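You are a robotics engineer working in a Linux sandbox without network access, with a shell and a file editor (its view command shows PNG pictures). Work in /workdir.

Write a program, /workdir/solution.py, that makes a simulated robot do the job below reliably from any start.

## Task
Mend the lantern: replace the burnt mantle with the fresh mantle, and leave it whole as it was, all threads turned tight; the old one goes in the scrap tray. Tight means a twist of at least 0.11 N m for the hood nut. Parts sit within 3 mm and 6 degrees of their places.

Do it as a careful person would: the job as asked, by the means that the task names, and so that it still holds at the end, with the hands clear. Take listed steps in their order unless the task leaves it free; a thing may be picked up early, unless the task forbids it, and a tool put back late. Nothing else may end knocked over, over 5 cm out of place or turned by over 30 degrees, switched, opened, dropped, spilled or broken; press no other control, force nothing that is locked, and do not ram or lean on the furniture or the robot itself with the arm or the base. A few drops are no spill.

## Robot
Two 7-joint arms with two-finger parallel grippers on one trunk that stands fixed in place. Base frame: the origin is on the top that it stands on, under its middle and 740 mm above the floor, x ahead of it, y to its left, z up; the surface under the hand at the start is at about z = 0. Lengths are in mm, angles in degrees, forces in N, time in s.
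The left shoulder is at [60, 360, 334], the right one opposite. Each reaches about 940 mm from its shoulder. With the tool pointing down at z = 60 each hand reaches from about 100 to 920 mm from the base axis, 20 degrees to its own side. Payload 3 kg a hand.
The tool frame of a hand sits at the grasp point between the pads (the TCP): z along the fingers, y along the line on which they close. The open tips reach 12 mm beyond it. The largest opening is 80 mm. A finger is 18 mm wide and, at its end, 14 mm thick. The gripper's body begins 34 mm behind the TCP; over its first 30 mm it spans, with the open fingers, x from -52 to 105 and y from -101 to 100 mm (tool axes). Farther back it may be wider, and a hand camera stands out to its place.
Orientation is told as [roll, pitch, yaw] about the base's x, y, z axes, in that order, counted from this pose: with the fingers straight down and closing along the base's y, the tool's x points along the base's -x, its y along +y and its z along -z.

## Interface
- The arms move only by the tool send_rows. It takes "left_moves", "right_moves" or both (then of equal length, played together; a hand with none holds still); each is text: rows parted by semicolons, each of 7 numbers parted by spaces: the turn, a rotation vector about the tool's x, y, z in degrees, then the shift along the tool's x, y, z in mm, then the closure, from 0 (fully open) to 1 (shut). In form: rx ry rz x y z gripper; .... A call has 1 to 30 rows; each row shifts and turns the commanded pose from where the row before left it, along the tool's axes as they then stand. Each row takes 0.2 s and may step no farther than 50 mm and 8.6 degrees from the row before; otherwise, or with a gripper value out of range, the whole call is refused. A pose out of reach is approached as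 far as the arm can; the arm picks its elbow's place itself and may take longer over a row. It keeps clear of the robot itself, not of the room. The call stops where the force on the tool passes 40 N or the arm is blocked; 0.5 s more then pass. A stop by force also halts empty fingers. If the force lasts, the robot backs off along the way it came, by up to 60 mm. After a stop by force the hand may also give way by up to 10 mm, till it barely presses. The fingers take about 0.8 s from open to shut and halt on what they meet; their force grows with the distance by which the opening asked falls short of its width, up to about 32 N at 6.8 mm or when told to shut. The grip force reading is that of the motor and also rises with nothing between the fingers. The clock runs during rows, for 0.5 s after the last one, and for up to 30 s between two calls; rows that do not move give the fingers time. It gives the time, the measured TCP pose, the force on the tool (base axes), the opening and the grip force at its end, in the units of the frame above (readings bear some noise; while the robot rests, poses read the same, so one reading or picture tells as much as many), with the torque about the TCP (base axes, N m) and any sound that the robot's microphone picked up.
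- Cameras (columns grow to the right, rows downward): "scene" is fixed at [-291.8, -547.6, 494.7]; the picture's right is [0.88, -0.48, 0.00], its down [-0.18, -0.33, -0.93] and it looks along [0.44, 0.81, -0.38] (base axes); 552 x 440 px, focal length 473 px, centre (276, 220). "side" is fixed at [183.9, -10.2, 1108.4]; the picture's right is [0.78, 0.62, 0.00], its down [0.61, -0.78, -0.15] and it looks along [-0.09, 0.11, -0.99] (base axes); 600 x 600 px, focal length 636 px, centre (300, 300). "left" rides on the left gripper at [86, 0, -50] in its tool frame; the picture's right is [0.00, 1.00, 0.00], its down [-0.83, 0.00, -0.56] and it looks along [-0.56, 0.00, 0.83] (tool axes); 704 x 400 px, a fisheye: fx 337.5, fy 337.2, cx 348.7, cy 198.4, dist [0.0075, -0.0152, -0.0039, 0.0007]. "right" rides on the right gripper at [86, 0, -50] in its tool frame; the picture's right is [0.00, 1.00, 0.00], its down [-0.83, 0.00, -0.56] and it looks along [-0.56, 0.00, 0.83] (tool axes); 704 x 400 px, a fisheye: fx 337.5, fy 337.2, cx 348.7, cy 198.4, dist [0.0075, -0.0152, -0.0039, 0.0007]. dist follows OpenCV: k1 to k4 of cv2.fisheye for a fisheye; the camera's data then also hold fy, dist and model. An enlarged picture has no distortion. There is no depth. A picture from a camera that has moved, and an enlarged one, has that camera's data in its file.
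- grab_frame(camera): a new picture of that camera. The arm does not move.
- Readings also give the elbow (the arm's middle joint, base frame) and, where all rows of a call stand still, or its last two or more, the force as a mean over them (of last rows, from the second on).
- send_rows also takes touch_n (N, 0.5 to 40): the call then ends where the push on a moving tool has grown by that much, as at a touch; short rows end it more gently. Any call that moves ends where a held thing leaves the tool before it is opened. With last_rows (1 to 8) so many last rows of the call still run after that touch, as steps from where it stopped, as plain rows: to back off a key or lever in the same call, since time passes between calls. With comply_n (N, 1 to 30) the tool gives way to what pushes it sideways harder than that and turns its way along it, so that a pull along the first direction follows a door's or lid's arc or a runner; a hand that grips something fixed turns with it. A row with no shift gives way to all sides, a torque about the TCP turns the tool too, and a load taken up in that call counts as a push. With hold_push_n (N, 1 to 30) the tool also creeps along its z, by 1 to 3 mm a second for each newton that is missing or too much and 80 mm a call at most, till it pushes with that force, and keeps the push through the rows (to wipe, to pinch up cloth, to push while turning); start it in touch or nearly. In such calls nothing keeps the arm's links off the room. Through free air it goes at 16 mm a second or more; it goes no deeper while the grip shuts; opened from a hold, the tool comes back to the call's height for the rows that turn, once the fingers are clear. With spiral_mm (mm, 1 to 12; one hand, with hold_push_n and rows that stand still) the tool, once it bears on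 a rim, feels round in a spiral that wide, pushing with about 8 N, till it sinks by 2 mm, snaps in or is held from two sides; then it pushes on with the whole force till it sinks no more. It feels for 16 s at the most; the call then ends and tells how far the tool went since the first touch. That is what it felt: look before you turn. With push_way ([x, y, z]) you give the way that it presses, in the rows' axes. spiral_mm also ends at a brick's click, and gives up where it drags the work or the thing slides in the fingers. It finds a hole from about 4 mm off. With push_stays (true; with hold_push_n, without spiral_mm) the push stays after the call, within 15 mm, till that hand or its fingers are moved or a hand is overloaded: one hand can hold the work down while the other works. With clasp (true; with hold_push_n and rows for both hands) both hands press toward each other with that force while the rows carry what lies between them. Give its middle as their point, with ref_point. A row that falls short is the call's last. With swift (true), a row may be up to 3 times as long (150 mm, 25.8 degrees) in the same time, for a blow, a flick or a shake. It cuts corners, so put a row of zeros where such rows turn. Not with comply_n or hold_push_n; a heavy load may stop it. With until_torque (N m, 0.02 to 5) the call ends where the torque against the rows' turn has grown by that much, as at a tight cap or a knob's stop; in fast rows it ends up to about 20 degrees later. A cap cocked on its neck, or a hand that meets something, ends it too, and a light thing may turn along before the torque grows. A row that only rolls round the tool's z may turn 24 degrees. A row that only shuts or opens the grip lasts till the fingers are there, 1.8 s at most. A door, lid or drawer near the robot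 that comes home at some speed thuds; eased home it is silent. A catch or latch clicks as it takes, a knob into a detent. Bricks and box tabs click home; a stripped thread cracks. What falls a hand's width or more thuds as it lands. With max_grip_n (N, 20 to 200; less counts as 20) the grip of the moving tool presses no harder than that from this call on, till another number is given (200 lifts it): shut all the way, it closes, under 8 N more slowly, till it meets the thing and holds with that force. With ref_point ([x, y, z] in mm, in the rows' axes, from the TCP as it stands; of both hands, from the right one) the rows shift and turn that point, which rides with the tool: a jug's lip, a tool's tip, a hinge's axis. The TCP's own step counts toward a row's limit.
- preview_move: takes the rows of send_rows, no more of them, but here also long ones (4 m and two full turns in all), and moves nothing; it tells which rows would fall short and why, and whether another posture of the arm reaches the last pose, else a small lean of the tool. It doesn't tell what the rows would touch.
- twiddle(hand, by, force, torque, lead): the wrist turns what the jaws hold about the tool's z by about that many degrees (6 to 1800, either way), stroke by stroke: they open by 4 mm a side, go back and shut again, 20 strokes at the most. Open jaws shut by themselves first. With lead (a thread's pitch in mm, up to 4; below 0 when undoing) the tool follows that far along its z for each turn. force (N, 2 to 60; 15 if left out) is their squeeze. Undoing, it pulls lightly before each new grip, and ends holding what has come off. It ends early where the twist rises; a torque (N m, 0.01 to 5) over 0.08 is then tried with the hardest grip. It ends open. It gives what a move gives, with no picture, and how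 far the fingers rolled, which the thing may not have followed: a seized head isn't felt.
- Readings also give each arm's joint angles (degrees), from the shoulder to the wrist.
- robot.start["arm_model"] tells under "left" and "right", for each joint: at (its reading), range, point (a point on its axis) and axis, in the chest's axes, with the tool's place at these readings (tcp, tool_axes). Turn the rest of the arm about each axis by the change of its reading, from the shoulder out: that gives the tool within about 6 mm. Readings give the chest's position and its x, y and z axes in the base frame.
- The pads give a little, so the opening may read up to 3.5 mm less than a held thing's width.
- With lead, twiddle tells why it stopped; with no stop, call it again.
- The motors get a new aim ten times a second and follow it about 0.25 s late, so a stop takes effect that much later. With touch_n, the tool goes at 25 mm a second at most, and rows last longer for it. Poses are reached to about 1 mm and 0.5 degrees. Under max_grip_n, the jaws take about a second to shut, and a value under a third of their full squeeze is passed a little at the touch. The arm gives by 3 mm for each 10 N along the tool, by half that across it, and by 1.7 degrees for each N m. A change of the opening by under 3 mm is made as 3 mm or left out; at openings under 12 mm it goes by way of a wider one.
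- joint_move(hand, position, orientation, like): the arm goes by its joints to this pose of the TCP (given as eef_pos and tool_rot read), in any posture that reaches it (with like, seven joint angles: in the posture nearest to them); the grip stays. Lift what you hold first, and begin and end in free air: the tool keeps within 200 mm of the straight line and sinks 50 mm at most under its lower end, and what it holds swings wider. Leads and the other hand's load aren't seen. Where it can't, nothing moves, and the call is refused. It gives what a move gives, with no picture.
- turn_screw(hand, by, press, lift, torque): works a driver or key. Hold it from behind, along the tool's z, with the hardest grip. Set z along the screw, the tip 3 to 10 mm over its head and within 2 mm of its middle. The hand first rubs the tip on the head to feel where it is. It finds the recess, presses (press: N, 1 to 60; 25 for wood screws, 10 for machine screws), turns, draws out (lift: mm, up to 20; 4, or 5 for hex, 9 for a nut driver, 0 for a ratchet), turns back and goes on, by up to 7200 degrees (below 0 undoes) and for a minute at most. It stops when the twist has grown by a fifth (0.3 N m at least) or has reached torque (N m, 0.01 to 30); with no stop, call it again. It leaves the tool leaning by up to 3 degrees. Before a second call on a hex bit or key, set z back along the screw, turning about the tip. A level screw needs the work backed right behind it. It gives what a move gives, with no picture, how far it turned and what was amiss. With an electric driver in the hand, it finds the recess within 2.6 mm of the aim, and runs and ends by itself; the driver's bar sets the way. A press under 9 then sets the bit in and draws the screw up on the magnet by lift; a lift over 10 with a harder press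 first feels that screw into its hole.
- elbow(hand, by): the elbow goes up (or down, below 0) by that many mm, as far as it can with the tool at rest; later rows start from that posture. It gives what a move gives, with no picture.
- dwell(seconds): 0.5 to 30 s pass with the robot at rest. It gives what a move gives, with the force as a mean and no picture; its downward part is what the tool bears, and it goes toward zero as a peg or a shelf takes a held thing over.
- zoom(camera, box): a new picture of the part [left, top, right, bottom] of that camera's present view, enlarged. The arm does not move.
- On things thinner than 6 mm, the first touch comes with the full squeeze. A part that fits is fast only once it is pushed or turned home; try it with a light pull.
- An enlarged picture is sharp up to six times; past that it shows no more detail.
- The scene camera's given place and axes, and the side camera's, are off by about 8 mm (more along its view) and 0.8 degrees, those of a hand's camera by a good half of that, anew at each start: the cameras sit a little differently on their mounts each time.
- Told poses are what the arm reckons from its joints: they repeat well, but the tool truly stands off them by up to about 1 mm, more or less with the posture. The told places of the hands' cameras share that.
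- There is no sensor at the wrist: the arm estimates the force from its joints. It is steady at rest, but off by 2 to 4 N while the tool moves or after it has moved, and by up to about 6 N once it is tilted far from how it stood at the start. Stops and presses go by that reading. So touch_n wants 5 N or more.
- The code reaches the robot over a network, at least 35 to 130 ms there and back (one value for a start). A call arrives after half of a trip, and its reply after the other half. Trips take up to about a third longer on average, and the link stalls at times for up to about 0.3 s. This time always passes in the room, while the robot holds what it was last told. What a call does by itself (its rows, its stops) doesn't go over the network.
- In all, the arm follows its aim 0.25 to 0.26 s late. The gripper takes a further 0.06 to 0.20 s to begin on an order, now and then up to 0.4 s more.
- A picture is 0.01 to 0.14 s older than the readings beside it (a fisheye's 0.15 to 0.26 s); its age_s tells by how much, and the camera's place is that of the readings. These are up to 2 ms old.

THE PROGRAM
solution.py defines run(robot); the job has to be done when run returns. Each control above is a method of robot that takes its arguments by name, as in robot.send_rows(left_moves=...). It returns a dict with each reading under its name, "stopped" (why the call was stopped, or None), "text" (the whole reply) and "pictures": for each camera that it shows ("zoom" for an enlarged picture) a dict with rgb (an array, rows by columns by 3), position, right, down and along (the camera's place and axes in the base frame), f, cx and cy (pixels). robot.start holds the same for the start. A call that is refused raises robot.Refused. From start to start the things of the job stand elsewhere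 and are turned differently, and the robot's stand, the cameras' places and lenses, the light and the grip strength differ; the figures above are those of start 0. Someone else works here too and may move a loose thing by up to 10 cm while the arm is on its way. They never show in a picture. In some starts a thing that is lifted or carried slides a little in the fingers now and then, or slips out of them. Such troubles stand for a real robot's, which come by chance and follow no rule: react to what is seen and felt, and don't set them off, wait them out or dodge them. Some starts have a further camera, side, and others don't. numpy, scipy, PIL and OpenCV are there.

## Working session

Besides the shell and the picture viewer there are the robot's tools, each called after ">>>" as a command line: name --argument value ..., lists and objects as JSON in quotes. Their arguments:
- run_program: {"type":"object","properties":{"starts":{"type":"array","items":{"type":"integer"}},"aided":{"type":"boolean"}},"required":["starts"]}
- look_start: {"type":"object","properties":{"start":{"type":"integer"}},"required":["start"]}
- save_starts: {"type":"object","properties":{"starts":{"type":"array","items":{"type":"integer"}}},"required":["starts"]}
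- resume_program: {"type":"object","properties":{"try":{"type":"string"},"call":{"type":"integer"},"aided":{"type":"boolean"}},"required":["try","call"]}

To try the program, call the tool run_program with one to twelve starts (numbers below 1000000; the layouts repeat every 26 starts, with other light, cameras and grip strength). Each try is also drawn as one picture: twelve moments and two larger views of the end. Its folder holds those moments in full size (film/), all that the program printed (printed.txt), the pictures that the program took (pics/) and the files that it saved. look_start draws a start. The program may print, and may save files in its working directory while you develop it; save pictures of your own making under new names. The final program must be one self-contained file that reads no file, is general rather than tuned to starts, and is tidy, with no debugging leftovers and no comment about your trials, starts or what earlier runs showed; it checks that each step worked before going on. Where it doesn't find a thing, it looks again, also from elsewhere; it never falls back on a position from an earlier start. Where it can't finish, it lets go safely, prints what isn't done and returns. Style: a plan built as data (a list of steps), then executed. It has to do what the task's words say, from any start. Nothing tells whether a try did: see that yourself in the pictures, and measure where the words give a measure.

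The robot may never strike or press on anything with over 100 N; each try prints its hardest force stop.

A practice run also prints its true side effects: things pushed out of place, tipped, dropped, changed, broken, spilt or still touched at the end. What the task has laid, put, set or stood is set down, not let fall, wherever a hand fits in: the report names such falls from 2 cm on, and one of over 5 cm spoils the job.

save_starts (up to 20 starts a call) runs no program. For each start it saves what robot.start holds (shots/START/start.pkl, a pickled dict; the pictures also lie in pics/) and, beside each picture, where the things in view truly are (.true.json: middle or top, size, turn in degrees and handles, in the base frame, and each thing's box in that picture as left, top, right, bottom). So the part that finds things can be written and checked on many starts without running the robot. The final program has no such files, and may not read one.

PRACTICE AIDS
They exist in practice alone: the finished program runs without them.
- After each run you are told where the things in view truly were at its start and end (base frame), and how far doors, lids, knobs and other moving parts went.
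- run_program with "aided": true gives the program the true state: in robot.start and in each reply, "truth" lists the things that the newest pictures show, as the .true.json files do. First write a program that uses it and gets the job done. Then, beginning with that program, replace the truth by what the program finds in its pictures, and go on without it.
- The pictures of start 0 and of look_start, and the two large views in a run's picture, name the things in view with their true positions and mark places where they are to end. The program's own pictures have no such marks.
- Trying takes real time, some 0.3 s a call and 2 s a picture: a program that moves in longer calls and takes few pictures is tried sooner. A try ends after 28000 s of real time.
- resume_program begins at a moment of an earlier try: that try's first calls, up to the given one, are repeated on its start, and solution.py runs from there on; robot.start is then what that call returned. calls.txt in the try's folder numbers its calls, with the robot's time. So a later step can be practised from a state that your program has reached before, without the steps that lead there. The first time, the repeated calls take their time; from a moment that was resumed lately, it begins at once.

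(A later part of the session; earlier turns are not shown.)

>>> run_program --starts '[0,2,4,5,6,7,8,9,10,12,13,14]' --aided true

```text
start 0: the program ran to its end; ended at 18 s after 14 calls; force stops 0; side effects: none; picture: runs/018_start0/film.png
truly, at the start (base frame, mm): fresh mantle middle [82.0, 239.0, 19.0], turned 140.0 degrees; lantern globe middle [190.0, 50.0, 157.0], turned -90.0 degrees; globe guard middle [190.0, 50.0, 158.0], turned -90.0 degrees; lantern hood middle [190.0, 50.0, 198.0], turned -90.0 degrees; hood nut middle [190.0, 50.0, 216.0], turned -90.0 degrees; burnt mantle middle [190.0, 50.0, 159.0], turned -90.0 degrees; scrap tray inside top [176.0, -145.0, 4.0], turned -67.0 degrees; leaflet middle [403.0, 430.0, 133.0], turned -77.0 degrees
truly, at the end (base frame, mm): fresh mantle middle [82.0, 239.0, 19.0], turned 140.0 degrees; lantern globe middle [190.0, 50.0, 157.0], turned -90.0 degrees; globe guard middle [190.0, 50.0, 158.0], turned -90.0 degrees; lantern hood middle [190.0, 50.0, 198.0], turned -90.0 degrees; hood nut middle [190.0, 50.0, 216.0], turned -90.0 degrees; burnt mantle middle [190.0, 50.0, 159.0], turned -90.0 degrees; scrap tray inside top [176.0, -145.0, 4.0], turned -67.0 degrees; leaflet middle [403.0, 430.0, 133.0], turned -77.0 degrees
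left 1.9 [336.0, 554.1, 471.0] [-35.2, -40.1, 0.1, 135.0, 0.1, 85.0, -35.3] [-35. -40.   0. 135.   0.  85. -35.] None
right 3.5 [229.8, 49.8, 440.7] [63.1, -11.9, -6.4, 116.1, 23.5, 92.8, 54.5] [ 64. -12.  -7. 116.  23.  93.  55.] None
right 5.8 [399.9, -40.2, 439.7] [45.1, -7.2, -6.8, 109.2, 11.4, 93.7, 37.7] [ 42.  -7.  -4. 109.  12.  94.  37.] None
right 8.5 [380.2, -340.0, 440.2] [5.5, -25.9, -2.3, 126.5, 0.6, 104.5, 3.5] [  5. -26.  -2. 127.   1. 104.   4.] None
right 10.5 [336.9, -554.3, 470.8] [-35.3, -40.1, 0.2, 135.1, 0.1, 84.8, -35.0] [-35. -40.   0. 135.   0.  85. -35.] None
left 13.6 [229.4, -50.3, 439.6] [41.8, -11.9, 12.9, 115.7, 26.5, 94.5, 51.6] [ 44. -12.  11. 116.  26.  94.  52.] None
left 15.6 [399.2, 39.4, 440.5] [32.8, -7.1, 4.8, 109.1, 12.7, 94.0, 36.5] [ 32.  -7.   5. 109.  13.  94.  36.] None
left 18.0 [380.0, 339.8, 440.1] [5.4, -26.2, -2.1, 126.7, 0.6, 104.2, 3.5] [  5. -26.  -2. 127.   1. 104.   4.] None

start 2: the program ran to its end; ended at 15 s after 14 calls; force stops 0; side effects: none; picture: runs/018_start2/film.png
truly, at the start (base frame, mm): fresh mantle middle [205.0, 295.0, 12.0], turned -25.0 degrees; lantern globe middle [190.0, 150.0, 157.0], turned -90.0 degrees; globe guard middle [190.0, 150.0, 158.0], turned -90.0 degrees; lantern hood middle [190.0, 150.0, 198.0], turned -90.0 degrees; hood nut middle [190.0, 150.0, 216.0], turned -90.0 degrees; burnt mantle middle [190.0, 150.0, 159.0], turned -90.0 degrees; scrap tray inside top [182.0, -43.0, 4.0], turned -96.0 degrees; leaflet middle [473.0, 413.0, 133.0], turned -105.0 degrees; mantle block middle [224.0, 347.0, 13.0], turned -114.0 degrees
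truly, at the end (base frame, mm): fresh mantle middle [205.0, 295.0, 12.0], turned -25.0 degrees; lantern globe middle [190.0, 150.0, 157.0], turned -90.0 degrees; globe guard middle [190.0, 150.0, 158.0], turned -90.0 degrees; lantern hood middle [190.0, 150.0, 198.0], turned -90.0 degrees; hood nut middle [190.0, 150.0, 216.0], turned -90.0 degrees; burnt mantle middle [190.0, 150.0, 159.0], turned -90.0 degrees; scrap tray inside top [182.0, -43.0, 4.0], turned -96.0 degrees; leaflet middle [473.0, 413.0, 133.0], turned -105.0 degrees
left 1.1 [336.4, 553.5, 470.7] [-35.3, -40.2, 0.2, 135.1, 0.3, 84.9, -35.2] [-35. -40.   0. 135.   0.  85. -35.] None
right 2.8 [229.2, 50.1, 439.7] [62.5, -12.0, -5.7, 116.3, 23.6, 92.6, 54.7] [ 64. -12.  -7. 116.  23.  93.  55.] None
right 4.3 [400.0, -40.1, 439.4] [43.3, -7.0, -5.2, 109.0, 11.8, 93.9, 37.2] [ 42.  -7.  -4. 109.  12.  94.  37.] None
right 6.4 [379.9, -340.1, 440.1] [5.5, -26.0, -2.2, 126.6, 0.6, 104.4, 3.6] [  5. -26.  -2. 127.   1. 104.   4.] None
right 8.4 [336.4, -553.7, 470.9] [-35.3, -39.9, 0.2, 134.9, 0.2, 85.2, -35.5] [-35. -40.   0. 135.   0.  85. -35.] None
left 11.3 [229.1, -50.4, 440.0] [41.9, -12.2, 13.0, 115.9, 26.5, 94.2, 51.9] [ 44. -12.  11. 116.  26.  94.  52.] None
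left 12.6 [400.7, 40.3, 440.3] [32.7, -6.9, 4.5, 108.9, 12.9, 94.2, 36.1] [ 32.  -7.   5. 109.  13.  94.  36.] None
left 14.9 [380.8, 339.6, 440.2] [5.5, -25.9, -2.2, 126.4, 0.7, 104.4, 3.7] [  5. -26.  -2. 127.   1. 104.   4.] None

start 4: the program ran to its end; ended at 16 s after 14 calls; force stops 0; side effects: none; picture: runs/018_start4/film.png
truly, at the start (base frame, mm): fresh mantle middle [124.0, 184.0, 19.0], turned 54.0 degrees; lantern globe middle [170.0, 113.0, 157.0], turned -135.0 degrees; globe guard middle [170.0, 113.0, 158.0], turned -135.0 degrees; lantern hood middle [170.0, 113.0, 198.0], turned -135.0 degrees; hood nut middle [170.0, 113.0, 216.0], turned -135.0 degrees; burnt mantle middle [170.0, 113.0, 159.0], turned -135.0 degrees; scrap tray inside top [93.0, -116.0, 4.0], turned -145.0 degrees; leaflet middle [549.0, 77.0, 133.0], turned -132.0 degrees
truly, at the end (base frame, mm): fresh mantle middle [124.0, 184.0, 19.0], turned 54.0 degrees; lantern globe middle [170.0, 113.0, 157.0], turned -135.0 degrees; globe guard middle [170.0, 113.0, 158.0], turned -135.0 degrees; lantern hood middle [170.0, 113.0, 198.0], turned -135.0 degrees; hood nut middle [170.0, 113.0, 216.0], turned -135.0 degrees; scrap tray inside top [93.0, -116.0, 4.0], turned -145.0 degrees; mantle block middle [304.0, 262.0, 13.0], turned -135.0 degrees
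left 1.0 [336.5, 553.5, 470.5] [-35.2, -40.2, 0.1, 135.2, 0.1, 84.8, -35.1] [-35. -40.   0. 135.   0.  85. -35.] None
right 2.7 [230.0, 50.2, 440.3] [64.4, -12.0, -7.4, 116.2, 23.2, 92.4, 55.0] [ 64. -12.  -7. 116.  23.  93.  55.] None
right 4.2 [400.8, -40.2, 439.5] [44.8, -6.9, -6.7, 108.9, 11.5, 93.9, 37.4] [ 42.  -7.  -4. 109.  12.  94.  37.] None
right 6.1 [380.0, -340.7, 440.2] [5.1, -26.0, -2.1, 126.6, 0.8, 104.5, 3.3] [  5. -26.  -2. 127.   1. 104.   4.] None
right 8.1 [336.3, -554.0, 470.7] [-35.5, -40.0, 0.2, 135.0, 0.3, 85.0, -35.6] [-35. -40.   0. 135.   0.  85. -35.] None
left 11.1 [229.0, -50.1, 439.8] [42.8, -12.0, 12.2, 115.8, 26.2, 94.3, 52.0] [ 44. -12.  11. 116.  26.  94.  52.] None
left 13.2 [398.9, 39.3, 440.0] [42.5, -7.0, -4.4, 109.1, 11.9, 93.9, 37.3] [ 42.  -7.  -4. 109.  12.  94.  37.] None
left 15.9 [379.9, 340.7, 440.2] [5.4, -26.1, -2.1, 126.6, 0.4, 104.3, 3.7] [  5. -26.  -2. 127.   1. 104.   4.] None

start 5: the program ran to its end; ended at 17 s after 14 calls; force stops 0; side effects: none; picture: runs/018_start5/film.png
truly, at the start (base frame, mm): fresh mantle middle [217.0, -249.0, 19.0], turned -59.0 degrees; lantern globe middle [160.0, -100.0, 157.0], turned 90.0 degrees; globe guard middle [160.0, -100.0, 158.0], turned 90.0 degrees; lantern hood middle [160.0, -100.0, 198.0], turned 90.0 degrees; hood nut middle [160.0, -100.0, 216.0], turned 90.0 degrees; burnt mantle middle [160.0, -100.0, 159.0], turned 90.0 degrees; scrap tray inside top [164.0, 156.0, 4.0], turned 64.0 degrees
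truly, at the end (base frame, mm): fresh mantle middle [217.0, -249.0, 19.0], turned -59.0 degrees; lantern globe middle [160.0, -100.0, 157.0], turned 90.0 degrees; globe guard middle [160.0, -100.0, 158.0], turned 90.0 degrees; lantern hood middle [160.0, -100.0, 198.0], turned 90.0 degrees; hood nut middle [160.0, -100.0, 216.0], turned 90.0 degrees; burnt mantle middle [160.0, -100.0, 159.0], turned 90.0 degrees; scrap tray inside top [164.0, 156.0, 4.0], turned 64.0 degrees
right 1.2 [336.7, -553.6, 470.7] [-35.2, -40.0, 0.2, 135.0, 0.2, 85.0, -35.2] [-35. -40.   0. 135.   0.  85. -35.] None
left 2.8 [229.6, -49.4, 440.2] [62.3, -12.1, -5.6, 116.3, 23.4, 92.6, 54.7] [ 64. -12.  -7. 116.  23.  93.  55.] None
left 4.9 [399.4, 39.5, 440.7] [44.5, -7.1, -6.2, 109.0, 11.6, 93.9, 37.4] [ 42.  -7.  -4. 109.  12.  94.  37.] None
left 7.5 [380.5, 339.0, 440.3] [5.1, -26.0, -1.8, 126.5, 0.7, 104.4, 3.6] [  5. -26.  -2. 127.   1. 104.   4.] None
left 9.5 [336.3, 553.7, 471.3] [-35.3, -40.0, 0.2, 134.9, 0.3, 85.2, -35.2] [-35. -40.   0. 135.   0.  85. -35.] None
right 12.4 [229.5, 50.5, 440.0] [42.2, -12.1, 12.5, 115.8, 26.6, 94.3, 51.8] [ 44. -12.  11. 116.  26.  94.  52.] None
right 14.5 [399.5, -39.3, 439.9] [42.3, -7.1, -4.2, 109.1, 11.8, 93.8, 37.2] [ 42.  -7.  -4. 109.  12.  94.  37.] None
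right 17.1 [380.6, -339.8, 439.7] [5.3, -26.0, -2.0, 126.6, 0.6, 104.2, 3.6] [  5. -26.  -2. 127.   1. 104.   4.] None

start 6: the program ran to its end; ended at 18 s after 14 calls; force stops 0; side effects: none; picture: runs/018_start6/film.png
truly, at the start (base frame, mm): fresh mantle middle [223.0, 131.0, 19.0], turned 150.0 degrees; lantern globe middle [240.0, -150.0, 157.0], turned -90.0 degrees; globe guard middle [240.0, -150.0, 158.0], turned -90.0 degrees; lantern hood middle [240.0, -150.0, 198.0], turned -90.0 degrees; hood nut middle [240.0, -150.0, 216.0], turned -90.0 degrees; burnt mantle middle [240.0, -150.0, 159.0], turned -90.0 degrees; scrap tray inside top [242.0, -403.0, 4.0], turned -54.0 degrees; leaflet middle [559.0, 19.0, 133.0], turned -79.0 degrees; scrap tray middle [242.0, -403.0, 15.0], turned -54.0 degrees
truly, at the end (base frame, mm): fresh mantle middle [223.0, 131.0, 19.0], turned 150.0 degrees; lantern globe middle [240.0, -150.0, 157.0], turned -90.0 degrees; globe guard middle [240.0, -150.0, 158.0], turned -90.0 degrees; lantern hood middle [240.0, -150.0, 198.0], turned -90.0 degrees; hood nut middle [240.0, -150.0, 216.0], turned -90.0 degrees; burnt mantle middle [240.0, -150.0, 159.0], turned -90.0 degrees; scrap tray inside top [242.0, -403.0, 4.0], turned -54.0 degrees
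right 1.5 [336.3, -553.9, 471.2] [-35.3, -40.0, 0.1, 135.0, 0.3, 85.1, -35.3] [-35. -40.   0. 135.   0.  85. -35.] None
left 3.0 [229.2, -50.0, 439.8] [62.5, -12.1, -5.7, 116.5, 23.7, 92.4, 54.6] [ 64. -12.  -7. 116.  23.  93.  55.] None
left 5.3 [399.6, 39.3, 439.9] [44.8, -7.1, -6.5, 109.1, 11.4, 93.7, 37.6] [ 42.  -7.  -4. 109.  12.  94.  37.] None
left 8.1 [380.5, 339.3, 439.5] [5.4, -25.9, -2.1, 126.6, 0.8, 104.4, 3.7] [  5. -26.  -2. 127.   1. 104.   4.] None
left 10.2 [336.8, 553.7, 470.6] [-35.5, -39.8, 0.4, 134.9, 0.4, 85.2, -35.3] [-35. -40.   0. 135.   0.  85. -35.] None
right 13.2 [229.6, 50.6, 440.2] [42.4, -12.0, 12.5, 115.7, 26.4, 94.4, 52.0] [ 44. -12.  11. 116.  26.  94.  52.] None
right 15.4 [399.3, -39.6, 440.6] [44.1, -7.1, -5.9, 109.1, 11.8, 93.9, 37.6] [ 42.  -7.  -4. 109.  12.  94.  37.] None
right 18.2 [380.1, -339.8, 440.2] [5.5, -25.9, -2.2, 126.5, 0.6, 104.5, 3.9] [  5. -26.  -2. 127.   1. 104.   4.] None

start 7: the program ran to its end; ended at 17 s after 14 calls; force stops 0; side effects: none; picture: runs/018_start7/film.png
truly, at the start (base frame, mm): fresh mantle middle [90.0, 174.0, 19.0], turned -29.0 degrees; lantern globe middle [190.0, 150.0, 157.0], turned -90.0 degrees; globe guard middle [190.0, 150.0, 158.0], turned -90.0 degrees; lantern hood middle [190.0, 150.0, 198.0], turned -90.0 degrees; hood nut middle [190.0, 150.0, 216.0], turned -90.0 degrees; burnt mantle middle [190.0, 150.0, 159.0], turned -90.0 degrees; scrap tray inside top [207.0, -72.0, 4.0], turned -54.0 degrees; leaflet middle [458.0, 515.0, 133.0], turned -97.0 degrees
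truly, at the end (base frame, mm): fresh mantle middle [90.0, 174.0, 19.0], turned -29.0 degrees; lantern globe middle [190.0, 150.0, 157.0], turned -90.0 degrees; globe guard middle [190.0, 150.0, 158.0], turned -90.0 degrees; lantern hood middle [190.0, 150.0, 198.0], turned -90.0 degrees; hood nut middle [190.0, 150.0, 216.0], turned -90.0 degrees; scrap tray inside top [207.0, -72.0, 4.0], turned -54.0 degrees; leaflet middle [458.0, 515.0, 133.0], turned -97.0 degrees
left 1.6 [336.3, 553.9, 470.5] [-35.0, -40.0, -0.1, 135.0, 0.0, 85.0, -35.2] [-35. -40.   0. 135.   0.  85. -35.] None
right 3.3 [229.2, 49.8, 440.2] [62.4, -12.1, -5.6, 116.4, 23.7, 92.5, 54.6] [ 64. -12.  -7. 116.  23.  93.  55.] None
right 5.4 [399.5, -39.6, 440.0] [43.9, -6.9, -5.7, 108.9, 11.6, 94.0, 37.5] [ 42.  -7.  -4. 109.  12.  94.  37.] None
right 8.1 [380.5, -339.8, 439.9] [5.4, -26.1, -2.1, 126.7, 0.6, 104.1, 3.8] [  5. -26.  -2. 127.   1. 104.   4.] None
right 10.0 [336.2, -554.2, 470.5] [-35.3, -40.0, 0.0, 135.1, 0.3, 85.0, -35.4] [-35. -40.   0. 135.   0.  85. -35.] None
left 12.9 [229.6, -50.5, 439.7] [41.8, -12.1, 13.0, 115.9, 26.6, 94.3, 51.6] [ 44. -12.  11. 116.  26.  94.  52.] None
left 14.3 [400.8, 39.9, 439.4] [32.7, -6.9, 4.7, 108.9, 12.7, 94.1, 36.5] [ 32.  -7.   5. 109.  13.  94.  36.] None
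left 16.6 [380.0, 339.8, 440.2] [5.5, -25.9, -2.2, 126.5, 0.6, 104.5, 3.6] [  5. -26.  -2. 127.   1. 104.   4.] None

start 8: the program ran to its end; ended at 15 s after 14 calls; force stops 0; side effects: none; picture: runs/018_start8/film.png
truly, at the start (base frame, mm): fresh mantle middle [199.0, -296.0, 31.0], turned -108.0 degrees; lantern globe middle [110.0, -150.0, 157.0], turned 90.0 degrees; globe guard middle [110.0, -150.0, 158.0], turned 90.0 degrees; lantern hood middle [110.0, -150.0, 198.0], turned 90.0 degrees; hood nut middle [110.0, -150.0, 216.0], turned 90.0 degrees; burnt mantle middle [110.0, -150.0, 159.0], turned 90.0 degrees; scrap tray inside top [171.0, 101.0, 4.0], turned 119.0 degrees
truly, at the end (base frame, mm): fresh mantle middle [199.0, -296.0, 31.0], turned -108.0 degrees; lantern globe middle [110.0, -150.0, 157.0], turned 90.0 degrees; globe guard middle [110.0, -150.0, 158.0], turned 90.0 degrees; lantern hood middle [110.0, -150.0, 198.0], turned 90.0 degrees; hood nut middle [110.0, -150.0, 216.0], turned 90.0 degrees; burnt mantle middle [110.0, -150.0, 159.0], turned 90.0 degrees; scrap tray inside top [171.0, 101.0, 4.0], turned 119.0 degrees
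right 1.3 [336.4, -553.4, 470.7] [-35.4, -40.1, 0.3, 135.1, 0.3, 84.9, -35.2] [-35. -40.   0. 135.   0.  85. -35.] None
left 2.7 [229.8, -50.1, 440.3] [62.8, -12.0, -6.0, 116.2, 23.4, 92.6, 54.6] [ 64. -12.  -7. 116.  23.  93.  55.] None
left 4.1 [400.6, 40.2, 439.9] [44.0, -7.0, -5.9, 109.0, 11.5, 93.8, 37.5] [ 42.  -7.  -4. 109.  12.  94.  37.] None
left 6.1 [379.3, 340.5, 440.2] [5.1, -26.2, -1.9, 126.7, 0.6, 104.4, 3.6] [  5. -26.  -2. 127.   1. 104.   4.] None
left 8.1 [336.8, 554.0, 471.2] [-35.5, -40.0, 0.2, 134.9, 0.4, 85.0, -35.3] [-35. -40.   0. 135.   0.  85. -35.] None
right 11.1 [229.6, 50.7, 439.8] [42.2, -11.8, 12.7, 115.6, 26.3, 94.5, 52.0] [ 44. -12.  11. 116.  26.  94.  52.] None
right 13.1 [399.8, -39.5, 440.0] [39.4, -7.1, -1.6, 109.2, 12.2, 93.7, 37.1] [ 42.  -7.  -4. 109.  12.  94.  37.] None
right 15.1 [379.7, -340.1, 440.0] [5.1, -26.2, -1.9, 126.7, 0.6, 104.2, 3.7] [  5. -26.  -2. 127.   1. 104.   4.] None

start 9: the program ran to its end; ended at 17 s after 14 calls; force stops 0; side effects: none; picture: runs/018_start9/film.png
truly, at the start (base frame, mm): fresh mantle middle [228.0, -469.0, 19.0], turned 72.0 degrees; lantern globe middle [160.0, -200.0, 157.0], turned 90.0 degrees; globe guard middle [160.0, -200.0, 158.0], turned 90.0 degrees; lantern hood middle [160.0, -200.0, 198.0], turned 90.0 degrees; hood nut middle [160.0, -200.0, 216.0], turned 90.0 degrees; burnt mantle middle [160.0, -200.0, 159.0], turned 90.0 degrees; scrap tray inside top [136.0, 2.0, 4.0], turned 88.0 degrees
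truly, at the end (base frame, mm): fresh mantle middle [228.0, -469.0, 19.0], turned 72.0 degrees; lantern globe middle [160.0, -200.0, 157.0], turned 90.0 degrees; globe guard middle [160.0, -200.0, 158.0], turned 90.0 degrees; lantern hood middle [160.0, -200.0, 198.0], turned 90.0 degrees; hood nut middle [160.0, -200.0, 216.0], turned 90.0 degrees; burnt mantle middle [160.0, -200.0, 159.0], turned 90.0 degrees; scrap tray inside top [136.0, 2.0, 4.0], turned 88.0 degrees
right 1.7 [336.5, -554.1, 470.4] [-35.4, -40.0, 0.2, 135.0, 0.1, 85.0, -35.2] [-35. -40.   0. 135.   0.  85. -35.] None
left 3.4 [229.3, -49.9, 439.8] [63.8, -12.0, -6.9, 116.3, 23.3, 92.5, 55.0] [ 64. -12.  -7. 116.  23.  93.  55.] None
left 5.0 [400.0, 40.4, 439.9] [43.2, -7.1, -5.2, 109.2, 11.6, 93.7, 37.3] [ 42.  -7.  -4. 109.  12.  94.  37.] None
left 7.1 [379.6, 340.4, 440.0] [5.1, -26.1, -2.0, 126.7, 0.6, 104.4, 3.4] [  5. -26.  -2. 127.   1. 104.   4.] None
left 9.2 [336.2, 554.1, 470.6] [-35.2, -40.0, 0.0, 135.0, 0.2, 85.0, -35.1] [-35. -40.   0. 135.   0.  85. -35.] None
right 12.2 [229.7, 50.0, 440.2] [41.4, -12.2, 13.2, 115.8, 26.6, 94.4, 51.7] [ 44. -12.  11. 116.  26.  94.  52.] None
right 14.2 [399.6, -39.0, 440.2] [32.5, -7.0, 5.1, 108.9, 12.5, 94.1, 36.4] [ 32.  -7.   5. 109.  13.  94.  36.] None
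right 16.6 [380.5, -338.9, 439.6] [5.3, -25.9, -2.0, 126.6, 0.8, 104.3, 3.6] [  5. -26.  -2. 127.   1. 104.   4.] None

start 10: the program ran to its end; ended at 17 s after 14 calls; force stops 0; side effects: none; picture: runs/018_start10/film.png
truly, at the start (base frame, mm): fresh mantle middle [139.0, 139.0, 19.0], turned 123.0 degrees; lantern globe middle [190.0, -150.0, 157.0], turned -90.0 degrees; globe guard middle [190.0, -150.0, 158.0], turned -90.0 degrees; lantern hood middle [190.0, -150.0, 198.0], turned -90.0 degrees; hood nut middle [190.0, -150.0, 216.0], turned -90.0 degrees; burnt mantle middle [190.0, -150.0, 159.0], turned -90.0 degrees; scrap tray inside top [282.0, -407.0, 4.0], turned -58.0 degrees; leaflet middle [559.0, 97.0, 133.0], turned -93.0 degrees; scrap tray middle [282.0, -407.0, 15.0], turned -58.0 degrees
truly, at the end (base frame, mm): fresh mantle middle [139.0, 139.0, 19.0], turned 123.0 degrees; lantern globe middle [190.0, -150.0, 157.0], turned -90.0 degrees; globe guard middle [190.0, -150.0, 158.0], turned -90.0 degrees; lantern hood middle [190.0, -150.0, 198.0], turned -90.0 degrees; hood nut middle [190.0, -150.0, 216.0], turned -90.0 degrees; burnt mantle middle [190.0, -150.0, 159.0], turned -90.0 degrees; scrap tray inside top [282.0, -407.0, 4.0], turned -58.0 degrees; scrap tray middle [282.0, -407.0, 15.0], turned -58.0 degrees
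right 1.2 [336.2, -554.3, 471.0] [-35.5, -39.9, 0.3, 134.8, 0.2, 85.2, -35.3] [-35. -40.   0. 135.   0.  85. -35.] None
left 2.9 [229.4, -49.7, 440.0] [62.8, -12.0, -6.0, 116.2, 23.4, 92.6, 54.7] [ 64. -12.  -7. 116.  23.  93.  55.] None
left 4.7 [400.4, 40.3, 439.5] [41.5, -7.0, -3.6, 109.1, 11.9, 93.8, 37.2] [ 42.  -7.  -4. 109.  12.  94.  37.] None
left 6.8 [379.9, 340.4, 440.3] [5.3, -26.2, -2.2, 126.6, 0.7, 104.3, 3.6] [  5. -26.  -2. 127.   1. 104.   4.] None
left 8.9 [336.4, 553.4, 470.6] [-35.2, -40.1, 0.1, 135.1, 0.0, 85.0, -35.1] [-35. -40.   0. 135.   0.  85. -35.] None
right 11.9 [229.4, 50.8, 439.6] [41.5, -12.2, 13.3, 116.0, 26.6, 94.1, 51.7] [ 44. -12.  11. 116.  26.  94.  52.] None
right 14.1 [398.9, -39.6, 440.0] [32.5, -7.2, 5.1, 109.2, 12.7, 94.0, 36.5] [ 32.  -7.   5. 109.  13.  94.  36.] None
right 16.6 [380.3, -339.5, 439.7] [5.4, -25.9, -2.2, 126.5, 0.6, 104.4, 3.6] [  5. -26.  -2. 127.   1. 104.   4.] None

start 12: the program ran to its end; ended at 19 s after 14 calls; force stops 0; side effects: none; picture: runs/018_start12/film.png
truly, at the start (base frame, mm): fresh mantle middle [153.0, 254.0, 19.0], turned -5.0 degrees; lantern globe middle [140.0, 0.0, 157.0], turned -90.0 degrees; globe guard middle [140.0, 0.0, 158.0], turned -90.0 degrees; lantern hood middle [140.0, 0.0, 198.0], turned -90.0 degrees; hood nut middle [140.0, 0.0, 216.0], turned -90.0 degrees; burnt mantle middle [140.0, 0.0, 159.0], turned -90.0 degrees; scrap tray inside top [20.0, -195.0, 4.0], turned -110.0 degrees; leaflet middle [552.0, 199.0, 133.0], turned -91.0 degrees
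truly, at the end (base frame, mm): fresh mantle middle [153.0, 254.0, 19.0], turned -5.0 degrees; lantern globe middle [140.0, 0.0, 157.0], turned -90.0 degrees; globe guard middle [140.0, 0.0, 158.0], turned -90.0 degrees; lantern hood middle [140.0, 0.0, 198.0], turned -90.0 degrees; hood nut middle [140.0, 0.0, 216.0], turned -90.0 degrees; burnt mantle middle [140.0, 0.0, 159.0], turned -90.0 degrees; scrap tray inside top [20.0, -195.0, 4.0], turned -110.0 degrees
right 1.9 [336.5, -553.3, 470.7] [-35.5, -40.0, 0.3, 135.0, 0.3, 85.0, -35.3] [-35. -40.   0. 135.   0.  85. -35.] None
left 4.4 [231.2, -49.9, 439.9] [42.2, -12.1, 12.4, 115.9, 26.6, 94.2, 51.5] [ 44. -12.  11. 116.  26.  94.  52.] None
left 6.4 [399.3, 39.7, 440.3] [40.3, -6.9, -2.2, 108.9, 11.8, 94.2, 37.1] [ 42.  -7.  -4. 109.  12.  94.  37.] None
left 8.3 [378.6, 340.1, 440.8] [5.0, -26.5, -2.0, 126.8, 0.9, 104.3, 3.4] [  5. -26.  -2. 127.   1. 104.   4.] None
left 11.1 [337.1, 553.1, 470.7] [-35.3, -39.8, 0.3, 134.8, 0.2, 85.3, -35.3] [-35. -40.   0. 135.   0.  85. -35.] None
right 14.1 [229.5, 50.2, 439.7] [41.9, -12.2, 12.9, 115.9, 26.4, 94.3, 51.7] [ 44. -12.  11. 116.  26.  94.  52.] None
right 16.1 [399.7, -39.1, 440.0] [32.8, -7.0, 4.7, 108.9, 12.7, 94.1, 36.7] [ 32.  -7.   5. 109.  13.  94.  36.] None
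right 18.6 [379.8, -340.2, 440.1] [5.4, -26.2, -2.2, 126.7, 0.7, 104.3, 3.8] [  5. -26.  -2. 127.   1. 104.   4.] None

start 13: the program ran to its end; ended at 18 s after 14 calls; force stops 0; side effects: none; picture: runs/018_start13/film.png
truly, at the start (base frame, mm): fresh mantle middle [289.0, 180.0, 19.0], turned 94.0 degrees; lantern globe middle [190.0, 50.0, 157.0], turned -90.0 degrees; globe guard middle [190.0, 50.0, 158.0], turned -90.0 degrees; lantern hood middle [190.0, 50.0, 198.0], turned -90.0 degrees; hood nut middle [190.0, 50.0, 216.0], turned -90.0 degrees; burnt mantle middle [190.0, 50.0, 159.0], turned -90.0 degrees; scrap tray inside top [281.0, -178.0, 4.0], turned -106.0 degrees; leaflet middle [580.0, 280.0, 133.0], turned -96.0 degrees
truly, at the end (base frame, mm): fresh mantle middle [289.0, 180.0, 19.0], turned 94.0 degrees; lantern globe middle [190.0, 50.0, 157.0], turned -90.0 degrees; globe guard middle [190.0, 50.0, 158.0], turned -90.0 degrees; lantern hood middle [190.0, 50.0, 198.0], turned -90.0 degrees; hood nut middle [190.0, 50.0, 216.0], turned -90.0 degrees; burnt mantle middle [190.0, 50.0, 159.0], turned -90.0 degrees; scrap tray inside top [281.0, -178.0, 4.0], turned -106.0 degrees; leaflet middle [580.0, 280.0, 133.0], turned -96.0 degrees
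left 2.0 [335.9, 554.5, 470.9] [-35.4, -40.1, 0.2, 135.1, 0.1, 84.9, -35.3] [-35. -40.   0. 135.   0.  85. -35.] None
right 3.6 [230.0, 50.5, 440.3] [42.5, -12.0, 12.3, 115.7, 26.4, 94.4, 51.6] [ 44. -12.  11. 116.  26.  94.  52.] None
right 5.7 [400.0, -40.1, 439.9] [40.0, -7.0, -2.1, 109.1, 12.0, 93.9, 37.0] [ 42.  -7.  -4. 109.  12.  94.  37.] None
right 8.3 [380.0, -339.4, 439.4] [5.4, -26.0, -2.1, 126.6, 0.6, 104.3, 3.6] [  5. -26.  -2. 127.   1. 104.   4.] None
right 10.4 [337.3, -553.2, 471.2] [-35.4, -39.9, 0.4, 134.9, 0.2, 85.1, -34.9] [-35. -40.   0. 135.   0.  85. -35.] None
left 13.4 [230.2, -50.5, 440.0] [41.9, -12.1, 12.8, 115.9, 26.6, 94.2, 51.5] [ 44. -12.  11. 116.  26.  94.  52.] None
left 15.4 [399.4, 39.9, 439.7] [32.9, -7.2, 4.7, 109.2, 12.7, 93.8, 36.5] [ 32.  -7.   5. 109.  13.  94.  36.] None
left 17.9 [380.3, 339.3, 440.6] [5.3, -26.0, -2.0, 126.5, 0.7, 104.3, 3.6] [  5. -26.  -2. 127.   1. 104.   4.] None

start 14: the program ran to its end; ended at 17 s after 14 calls; force stops 0; side effects: none; picture: runs/018_start14/film.png
truly, at the start (base frame, mm): fresh mantle middle [243.0, -217.0, 19.0], turned -72.0 degrees; lantern globe middle [160.0, 0.0, 157.0], turned 90.0 degrees; globe guard middle [160.0, 0.0, 158.0], turned 90.0 degrees; lantern hood middle [160.0, 0.0, 198.0], turned 90.0 degrees; hood nut middle [160.0, 0.0, 216.0], turned 90.0 degrees; scrap tray inside top [185.0, 201.0, 4.0], turned 104.0 degrees
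truly, at the end (base frame, mm): fresh mantle middle [243.0, -217.0, 19.0], turned -72.0 degrees; lantern globe middle [160.0, 0.0, 157.0], turned 90.0 degrees; globe guard middle [160.0, 0.0, 158.0], turned 90.0 degrees; lantern hood middle [160.0, 0.0, 198.0], turned 90.0 degrees; hood nut middle [160.0, 0.0, 216.0], turned 90.0 degrees; burnt mantle middle [160.0, 0.0, 159.0], turned 90.0 degrees; scrap tray inside top [185.0, 201.0, 4.0], turned 104.0 degrees
right 2.5 [336.3, -553.9, 470.3] [-35.3, -40.1, 0.1, 135.1, 0.1, 84.9, -35.2] [-35. -40.   0. 135.   0.  85. -35.] None
left 4.2 [229.7, -50.5, 439.8] [42.5, -12.1, 12.4, 115.9, 26.4, 94.1, 51.8] [ 44. -12.  11. 116.  26.  94.  52.] None
left 5.8 [400.4, 39.8, 439.8] [42.3, -7.0, -4.3, 109.0, 11.8, 93.8, 37.0] [ 42.  -7.  -4. 109.  12.  94.  37.] None
left 7.9 [380.1, 340.6, 440.4] [5.3, -26.3, -2.1, 126.7, 0.6, 104.1, 3.8] [  5. -26.  -2. 127.   1. 104.   4.] None
left 9.9 [336.3, 554.3, 470.3] [-35.4, -39.9, 0.3, 135.0, 0.1, 85.0, -35.2] [-35. -40.   0. 135.   0.  85. -35.] None
right 12.9 [229.4, 50.1, 440.2] [41.9, -12.0, 12.9, 115.7, 26.5, 94.6, 51.7] [ 44. -12.  11. 116.  26.  94.  52.] None
right 14.9 [399.2, -39.8, 440.6] [32.9, -7.1, 4.7, 109.0, 12.5, 94.1, 36.7] [ 32.  -7.   5. 109.  13.  94.  36.] None
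right 17.3 [380.5, -339.6, 440.6] [5.5, -26.1, -2.1, 126.5, 0.6, 104.2, 3.7] [  5. -26.  -2. 127.   1. 104.   4.] None
```

```bash
cd /workdir; ls runs; ls runs/018*; cat runs/018*/printed.txt
```

```text
003_start11
005_start1
006_start1
007_start1
008_start1
009_start1
010_start1
011_start1
012_start1
013_start1
014_start1
015_start1
016_start1
017_start1
018_start0
018_start10
018_start12
018_start13
018_start14
018_start2
018_start4
018_start5
018_start6
018_start7
018_start8
018_start9
runs/018_start0:
calls.txt
film
film.png
pics
printed.txt
solution.py
truth.json

runs/018_start10:
calls.txt
film
film.png
pics
printed.txt
solution.py
truth.json

runs/018_start12:
calls.txt
film
film.png
pics
printed.txt
solution.py
truth.json

runs/018_start13:
calls.txt
film
film.png
pics
printed.txt
solution.py
truth.json

runs/018_start14:
calls.txt
film
film.png
pics
printed.txt
solution.py
truth.json

runs/018_start2:
calls.txt
film
film.png
pics
printed.txt
solution.py
truth.json

runs/018_start4:
calls.txt
film
film.png
pics
printed.txt
solution.py
truth.json

runs/018_start5:
calls.txt
film
film.png
pics
printed.txt
solution.py
truth.json

runs/018_start6:
calls.txt
film
film.png
pics
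printed.txt
solution.py
truth.json

runs/018_start7:
calls.txt
film
film.png
pics
printed.txt
solution.py
truth.json

runs/018_start8:
calls.txt
film
film.png
pics
printed.txt
solution.py
truth.json

runs/018_start9:
calls.txt
film
film.png
pics
printed.txt
solution.py
truth.json
left 1.9 [336.0, 554.1, 471.0] [-35.2, -40.1, 0.1, 135.0, 0.1, 85.0, -35.3] [-35. -40.   0. 135.   0.  85. -35.] None
right 3.5 [229.8, 49.8, 440.7] [63.1, -11.9, -6.4, 116.1, 23.5, 92.8, 54.5] [ 64. -12.  -7. 116.  23.  93.  55.] None
right 5.8 [399.9, -40.2, 439.7] [45.1, -7.2, -6.8, 109.2, 11.4, 93.7, 37.7] [ 42.  -7.  -4. 109.  12.  94.  37.] None
right 8.5 [380.2, -340.0, 440.2] [5.5, -25.9, -2.3, 126.5, 0.6, 104.5, 3.5] [  5. -26.  -2. 127.   1. 104.   4.] None
right 10.5 [336.9, -554.3, 470.8] [-35.3, -40.1, 0.2, 135.1, 0.1, 84.8, -35.0] [-35. -40.   0. 135.   0.  85. -35.] None
left 13.6 [229.4, -50.3, 439.6] [41.8, -11.9, 12.9, 115.7, 26.5, 94.5, 51.6] [ 44. -12.  11. 116.  26.  94.  52.] None
left 15.6 [399.2, 39.4, 440.5] [32.8, -7.1, 4.8, 109.1, 12.7, 94.0, 36.5] [ 32.  -7.   5. 109.  13.  94.  36.] None
left 18.0 [380.0, 339.8, 440.1] [5.4, -26.2, -2.1, 126.7, 0.6, 104.2, 3.5] [  5. -26.  -2. 127.   1. 104.   4.] None
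right 1.2 [336.2, -554.3, 471.0] [-35.5, -39.9, 0.3, 134.8, 0.2, 85.2, -35.3] [-35. -40.   0. 135.   0.  85. -35.] None
left 2.9 [229.4, -49.7, 440.0] [62.8, -12.0, -6.0, 116.2, 23.4, 92.6, 54.7] [ 64. -12.  -7. 116.  23.  93.  55.] None
left 4.7 [400.4, 40.3, 439.5] [41.5, -7.0, -3.6, 109.1, 11.9, 93.8, 37.2] [ 42.  -7.  -4. 109.  12.  94.  37.] None
left 6.8 [379.9, 340.4, 440.3] [5.3, -26.2, -2.2, 126.6, 0.7, 104.3, 3.6] [  5. -26.  -2. 127.   1. 104.   4.] None
left 8.9 [336.4, 553.4, 470.6] [-35.2, -40.1, 0.1, 135.1, 0.0, 85.0, -35.1] [-35. -40.   0. 135.   0.  85. -35.] None
right 11.9 [229.4, 50.8, 439.6] [41.5, -12.2, 13.3, 116.0, 26.6, 94.1, 51.7] [ 44. -12.  11. 116.  26.  94.  52.] None
right 14.1 [398.9, -39.6, 440.0] [32.5, -7.2, 5.1, 109.2, 12.7, 94.0, 36.5] [ 32.  -7.   5. 109.  13.  94.  36.] None
right 16.6 [380.3, -339.5, 439.7] [5.4, -25.9, -2.2, 126.5, 0.6, 104.4, 3.6] [  5. -26.  -2. 127.   1. 104.   4.] None
right 1.9 [336.5, -553.3, 470.7] [-35.5, -40.0, 0.3, 135.0, 0.3, 85.0, -35.3] [-35. -40.   0. 135.   0.  85. -35.] None
left 4.4 [231.2, -49.9, 439.9] [42.2, -12.1, 12.4, 115.9, 26.6, 94.2, 51.5] [ 44. -12.  11. 116.  26.  94.  52.] None
left 6.4 [399.3, 39.7, 440.3] [40.3, -6.9, -2.2, 108.9, 11.8, 94.2, 37.1] [ 42.  -7.  -4. 109.  12.  94.  37.] None
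left 8.3 [378.6, 340.1, 440.8] [5.0, -26.5, -2.0, 126.8, 0.9, 104.3, 3.4] [  5. -26.  -2. 127.   1. 104.   4.] None
left 11.1 [337.1, 553.1, 470.7] [-35.3, -39.8, 0.3, 134.8, 0.2, 85.3, -35.3] [-35. -40.   0. 135.   0.  85. -35.] None
right 14.1 [229.5, 50.2, 439.7] [41.9, -12.2, 12.9, 115.9, 26.4, 94.3, 51.7] [ 44. -12.  11. 116.  26.  94.  52.] None
right 16.1 [399.7, -39.1, 440.0] [32.8, -7.0, 4.7, 108.9, 12.7, 94.1, 36.7] [ 32.  -7.   5. 109.  13.  94.  36.] None
right 18.6 [379.8, -340.2, 440.1] [5.4, -26.2, -2.2, 126.7, 0.7, 104.3, 3.8] [  5. -26.  -2. 127.   1. 104.   4.] None
left 2.0 [335.9, 554.5, 470.9] [-35.4, -40.1, 0.2, 135.1, 0.1, 84.9, -35.3] [-35. -40.   0. 135.   0.  85. -35.] None
right 3.6 [230.0, 50.5, 440.3] [42.5, -12.0, 12.3, 115.7, 26.4, 94.4, 51.6] [ 44. -12.  11. 116.  26.  94.  52.] None
right 5.7 [400.0, -40.1, 439.9] [40.0, -7.0, -2.1, 109.1, 12.0, 93.9, 37.0] [ 42.  -7.  -4. 109.  12.  94.  37.] None
right 8.3 [380.0, -339.4, 439.4] [5.4, -26.0, -2.1, 126.6, 0.6, 104.3, 3.6] [  5. -26.  -2. 127.   1. 104.   4.] None
right 10.4 [337.3, -553.2, 471.2] [-35.4, -39.9, 0.4, 134.9, 0.2, 85.1, -34.9] [-35. -40.   0. 135.   0.  85. -35.] None
left 13.4 [230.2, -50.5, 440.0] [41.9, -12.1, 12.8, 115.9, 26.6, 94.2, 51.5] [ 44. -12.  11. 116.  26.  94.  52.] None
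left 15.4 [399.4, 39.9, 439.7] [32.9, -7.2, 4.7, 109.2, 12.7, 93.8, 36.5] [ 32.  -7.   5. 109.  13.  94.  36.] None
left 17.9 [380.3, 339.3, 440.6] [5.3, -26.0, -2.0, 126.5, 0.7, 104.3, 3.6] [  5. -26.  -2. 127.   1. 104.   4.] None
right 2.5 [336.3, -553.9, 470.3] [-35.3, -40.1, 0.1, 135.1, 0.1, 84.9, -35.2] [-35. -40.   0. 135.   0.  85. -35.] None
left 4.2 [229.7, -50.5, 439.8] [42.5, -12.1, 12.4, 115.9, 26.4, 94.1, 51.8] [ 44. -12.  11. 116.  26.  94.  52.] None
left 5.8 [400.4, 39.8, 439.8] [42.3, -7.0, -4.3, 109.0, 11.8, 93.8, 37.0] [ 42.  -7.  -4. 109.  12.  94.  37.] None
left 7.9 [380.1, 340.6, 440.4] [5.3, -26.3, -2.1, 126.7, 0.6, 104.1, 3.8] [  5. -26.  -2. 127.   1. 104.   4.] None
left 9.9 [336.3, 554.3, 470.3] [-35.4, -39.9, 0.3, 135.0, 0.1, 85.0, -35.2] [-35. -40.   0. 135.   0.  85. -35.] None
right 12.9 [229.4, 50.1, 440.2] [41.9, -12.0, 12.9, 115.7, 26.5, 94.6, 51.7] [ 44. -12.  11. 116.  26.  94.  52.] None
right 14.9 [399.2, -39.8, 440.6] [32.9, -7.1, 4.7, 109.0, 12.5, 94.1, 36.7] [ 32.  -7.   5. 109.  13.  94.  36.] None
right 17.3 [380.5, -339.6, 440.6] [5.5, -26.1, -2.1, 126.5, 0.6, 104.2, 3.7] [  5. -26.  -2. 127.   1. 104.   4.] None
left 1.1 [336.4, 553.5, 470.7] [-35.3, -40.2, 0.2, 135.1, 0.3, 84.9, -35.2] [-35. -40.   0. 135.   0.  85. -35.] None
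right 2.8 [229.2, 50.1, 439.7] [62.5, -12.0, -5.7, 116.3, 23.6, 92.6, 54.7] [ 64. -12.  -7. 116.  23.  93.  55.] None
right 4.3 [400.0, -40.1, 439.4] [43.3, -7.0, -5.2, 109.0, 11.8, 93.9, 37.2] [ 42.  -7.  -4. 109.  12.  94.  37.] None
right 6.4 [379.9, -340.1, 440.1] [5.5, -26.0, -2.2, 126.6, 0.6, 104.4, 3.6] [  5. -26.  -2. 127.   1. 104.   4.] None
right 8.4 [336.4, -553.7, 470.9] [-35.3, -39.9, 0.2, 134.9, 0.2, 85.2, -35.5] [-35. -40.   0. 135.   0.  85. -35.] None
left 11.3 [229.1, -50.4, 440.0] [41.9, -12.2, 13.0, 115.9, 26.5, 94.2, 51.9] [ 44. -12.  11. 116.  26.  94.  52.] None
left 12.6 [400.7, 40.3, 440.3] [32.7, -6.9, 4.5, 108.9, 12.9, 94.2, 36.1] [ 32.  -7.   5. 109.  13.  94.  36.] None
left 14.9 [380.8, 339.6, 440.2] [5.5, -25.9, -2.2, 126.4, 0.7, 104.4, 3.7] [  5. -26.  -2. 127.   1. 104.   4.] None
left 1.0 [336.5, 553.5, 470.5] [-35.2, -40.2, 0.1, 135.2, 0.1, 84.8, -35.1] [-35. -40.   0. 135.   0.  85. -35.] None
right 2.7 [230.0, 50.2, 440.3] [64.4, -12.0, -7.4, 116.2, 23.2, 92.4, 55.0] [ 64. -12.  -7. 116.  23.  93.  55.] None
right 4.2 [400.8, -40.2, 439.5] [44.8, -6.9, -6.7, 108.9, 11.5, 93.9, 37.4] [ 42.  -7.  -4. 109.  12.  94.  37.] None
right 6.1 [380.0, -340.7, 440.2] [5.1, -26.0, -2.1, 126.6, 0.8, 104.5, 3.3] [  5. -26.  -2. 127.   1. 104.   4.] None
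right 8.1 [336.3, -554.0, 470.7] [-35.5, -40.0, 0.2, 135.0, 0.3, 85.0, -35.6] [-35. -40.   0. 135.   0.  85. -35.] None
left 11.1 [229.0, -50.1, 439.8] [42.8, -12.0, 12.2, 115.8, 26.2, 94.3, 52.0] [ 44. -12.  11. 116.  26.  94.  52.] None
left 13.2 [398.9, 39.3, 440.0] [42.5, -7.0, -4.4, 109.1, 11.9, 93.9, 37.3] [ 42.  -7.  -4. 109.  12.  94.  37.] None
left 15.9 [379.9, 340.7, 440.2] [5.4, -26.1, -2.1, 126.6, 0.4, 104.3, 3.7] [  5. -26.  -2. 127.   1. 104.   4.] None
right 1.2 [336.7, -553.6, 470.7] [-35.2, -40.0, 0.2, 135.0, 0.2, 85.0, -35.2] [-35. -40.   0. 135.   0.  85. -35.] None
left 2.8 [229.6, -49.4, 440.2] [62.3, -12.1, -5.6, 116.3, 23.4, 92.6, 54.7] [ 64. -12.  -7. 116.  23.  93.  55.] None
left 4.9 [399.4, 39.5, 440.7] [44.5, -7.1, -6.2, 109.0, 11.6, 93.9, 37.4] [ 42.  -7.  -4. 109.  12.  94.  37.] None
left 7.5 [380.5, 339.0, 440.3] [5.1, -26.0, -1.8, 126.5, 0.7, 104.4, 3.6] [  5. -26.  -2. 127.   1. 104.   4.] None
left 9.5 [336.3, 553.7, 471.3] [-35.3, -40.0, 0.2, 134.9, 0.3, 85.2, -35.2] [-35. -40.   0. 135.   0.  85. -35.] None
right 12.4 [229.5, 50.5, 440.0] [42.2, -12.1, 12.5, 115.8, 26.6, 94.3, 51.8] [ 44. -12.  11. 116.  26.  94.  52.] None
right 14.5 [399.5, -39.3, 439.9] [42.3, -7.1, -4.2, 109.1, 11.8, 93.8, 37.2] [ 42.  -7.  -4. 109.  12.  94.  37.] None
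right 17.1 [380.6, -339.8, 439.7] [5.3, -26.0, -2.0, 126.6, 0.6, 104.2, 3.6] [  5. -26.  -2. 127.   1. 104.   4.] None
right 1.5 [336.3, -553.9, 471.2] [-35.3, -40.0, 0.1, 135.0, 0.3, 85.1, -35.3] [-35. -40.   0. 135.   0.  85. -35.] None
left 3.0 [229.2, -50.0, 439.8] [62.5, -12.1, -5.7, 116.5, 23.7, 92.4, 54.6] [ 64. -12.  -7. 116.  23.  93.  55.] None
left 5.3 [399.6, 39.3, 439.9] [44.8, -7.1, -6.5, 109.1, 11.4, 93.7, 37.6] [ 42.  -7.  -4. 109.  12.  94.  37.] None
left 8.1 [380.5, 339.3, 439.5] [5.4, -25.9, -2.1, 126.6, 0.8, 104.4, 3.7] [  5. -26.  -2. 127.   1. 104.   4.] None
left 10.2 [336.8, 553.7, 470.6] [-35.5, -39.8, 0.4, 134.9, 0.4, 85.2, -35.3] [-35. -40.   0. 135.   0.  85. -35.] None
right 13.2 [229.6, 50.6, 440.2] [42.4, -12.0, 12.5, 115.7, 26.4, 94.4, 52.0] [ 44. -12.  11. 116.  26.  94.  52.] None
right 15.4 [399.3, -39.6, 440.6] [44.1, -7.1, -5.9, 109.1, 11.8, 93.9, 37.6] [ 42.  -7.  -4. 109.  12.  94.  37.] None
right 18.2 [380.1, -339.8, 440.2] [5.5, -25.9, -2.2, 126.5, 0.6, 104.5, 3.9] [  5. -26.  -2. 127.   1. 104.   4.] None
left 1.6 [336.3, 553.9, 470.5] [-35.0, -40.0, -0.1, 135.0, 0.0, 85.0, -35.2] [-35. -40.   0. 135.   0.  85. -35.] None
right 3.3 [229.2, 49.8, 440.2] [62.4, -12.1, -5.6, 116.4, 23.7, 92.5, 54.6] [ 64. -12.  -7. 116.  23.  93.  55.] None
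right 5.4 [399.5, -39.6, 440.0] [43.9, -6.9, -5.7, 108.9, 11.6, 94.0, 37.5] [ 42.  -7.  -4. 109.  12.  94.  37.] None
right 8.1 [380.5, -339.8, 439.9] [5.4, -26.1, -2.1, 126.7, 0.6, 104.1, 3.8] [  5. -26.  -2. 127.   1. 104.   4.] None
right 10.0 [336.2, -554.2, 470.5] [-35.3, -40.0, 0.0, 135.1, 0.3, 85.0, -35.4] [-35. -40.   0. 135.   0.  85. -35.] None
left 12.9 [229.6, -50.5, 439.7] [41.8, -12.1, 13.0, 115.9, 26.6, 94.3, 51.6] [ 44. -12.  11. 116.  26.  94.  52.] None
left 14.3 [400.8, 39.9, 439.4] [32.7, -6.9, 4.7, 108.9, 12.7, 94.1, 36.5] [ 32.  -7.   5. 109.  13.  94.  36.] None
left 16.6 [380.0, 339.8, 440.2] [5.5, -25.9, -2.2, 126.5, 0.6, 104.5, 3.6] [  5. -26.  -2. 127.   1. 104.   4.] None
right 1.3 [336.4, -553.4, 470.7] [-35.4, -40.1, 0.3, 135.1, 0.3, 84.9, -35.2] [-35. -40.   0. 135.   0.  85. -35.] None
left 2.7 [229.8, -50.1, 440.3] [62.8, -12.0, -6.0, 116.2, 23.4, 92.6, 54.6] [ 64. -12.  -7. 116.  23.  93.  55.] None
left 4.1 [400.6, 40.2, 439.9] [44.0, -7.0, -5.9, 109.0, 11.5, 93.8, 37.5] [ 42.  -7.  -4. 109.  12.  94.  37.] None
left 6.1 [379.3, 340.5, 440.2] [5.1, -26.2, -1.9, 126.7, 0.6, 104.4, 3.6] [  5. -26.  -2. 127.   1. 104.   4.] None
left 8.1 [336.8, 554.0, 471.2] [-35.5, -40.0, 0.2, 134.9, 0.4, 85.0, -35.3] [-35. -40.   0. 135.   0.  85. -35.] None
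right 11.1 [229.6, 50.7, 439.8] [42.2, -11.8, 12.7, 115.6, 26.3, 94.5, 52.0] [ 44. -12.  11. 116.  26.  94.  52.] None
right 13.1 [399.8, -39.5, 440.0] [39.4, -7.1, -1.6, 109.2, 12.2, 93.7, 37.1] [ 42.  -7.  -4. 109.  12.  94.  37.] None
right 15.1 [379.7, -340.1, 440.0] [5.1, -26.2, -1.9, 126.7, 0.6, 104.2, 3.7] [  5. -26.  -2. 127.   1. 104.   4.] None
right 1.7 [336.5, -554.1, 470.4] [-35.4, -40.0, 0.2, 135.0, 0.1, 85.0, -35.2] [-35. -40.   0. 135.   0.  85. -35.] None
left 3.4 [229.3, -49.9, 439.8] [63.8, -12.0, -6.9, 116.3, 23.3, 92.5, 55.0] [ 64. -12.  -7. 116.  23.  93.  55.] None
left 5.0 [400.0, 40.4, 439.9] [43.2, -7.1, -5.2, 109.2, 11.6, 93.7, 37.3] [ 42.  -7.  -4. 109.  12.  94.  37.] None
left 7.1 [379.6, 340.4, 440.0] [5.1, -26.1, -2.0, 126.7, 0.6, 104.4, 3.4] [  5. -26.  -2. 127.   1. 104.   4.] None
left 9.2 [336.2, 554.1, 470.6] [-35.2, -40.0, 0.0, 135.0, 0.2, 85.0, -35.1] [-35. -40.   0. 135.   0.  85. -35.] None
right 12.2 [229.7, 50.0, 440.2] [41.4, -12.2, 13.2, 115.8, 26.6, 94.4, 51.7] [ 44. -12.  11. 116.  26.  94.  52.] None
right 14.2 [399.6, -39.0, 440.2] [32.5, -7.0, 5.1, 108.9, 12.5, 94.1, 36.4] [ 32.  -7.   5. 109.  13.  94.  36.] None
right 16.6 [380.5, -338.9, 439.6] [5.3, -25.9, -2.0, 126.6, 0.8, 104.3, 3.6] [  5. -26.  -2. 127.   1. 104.   4.] None
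```

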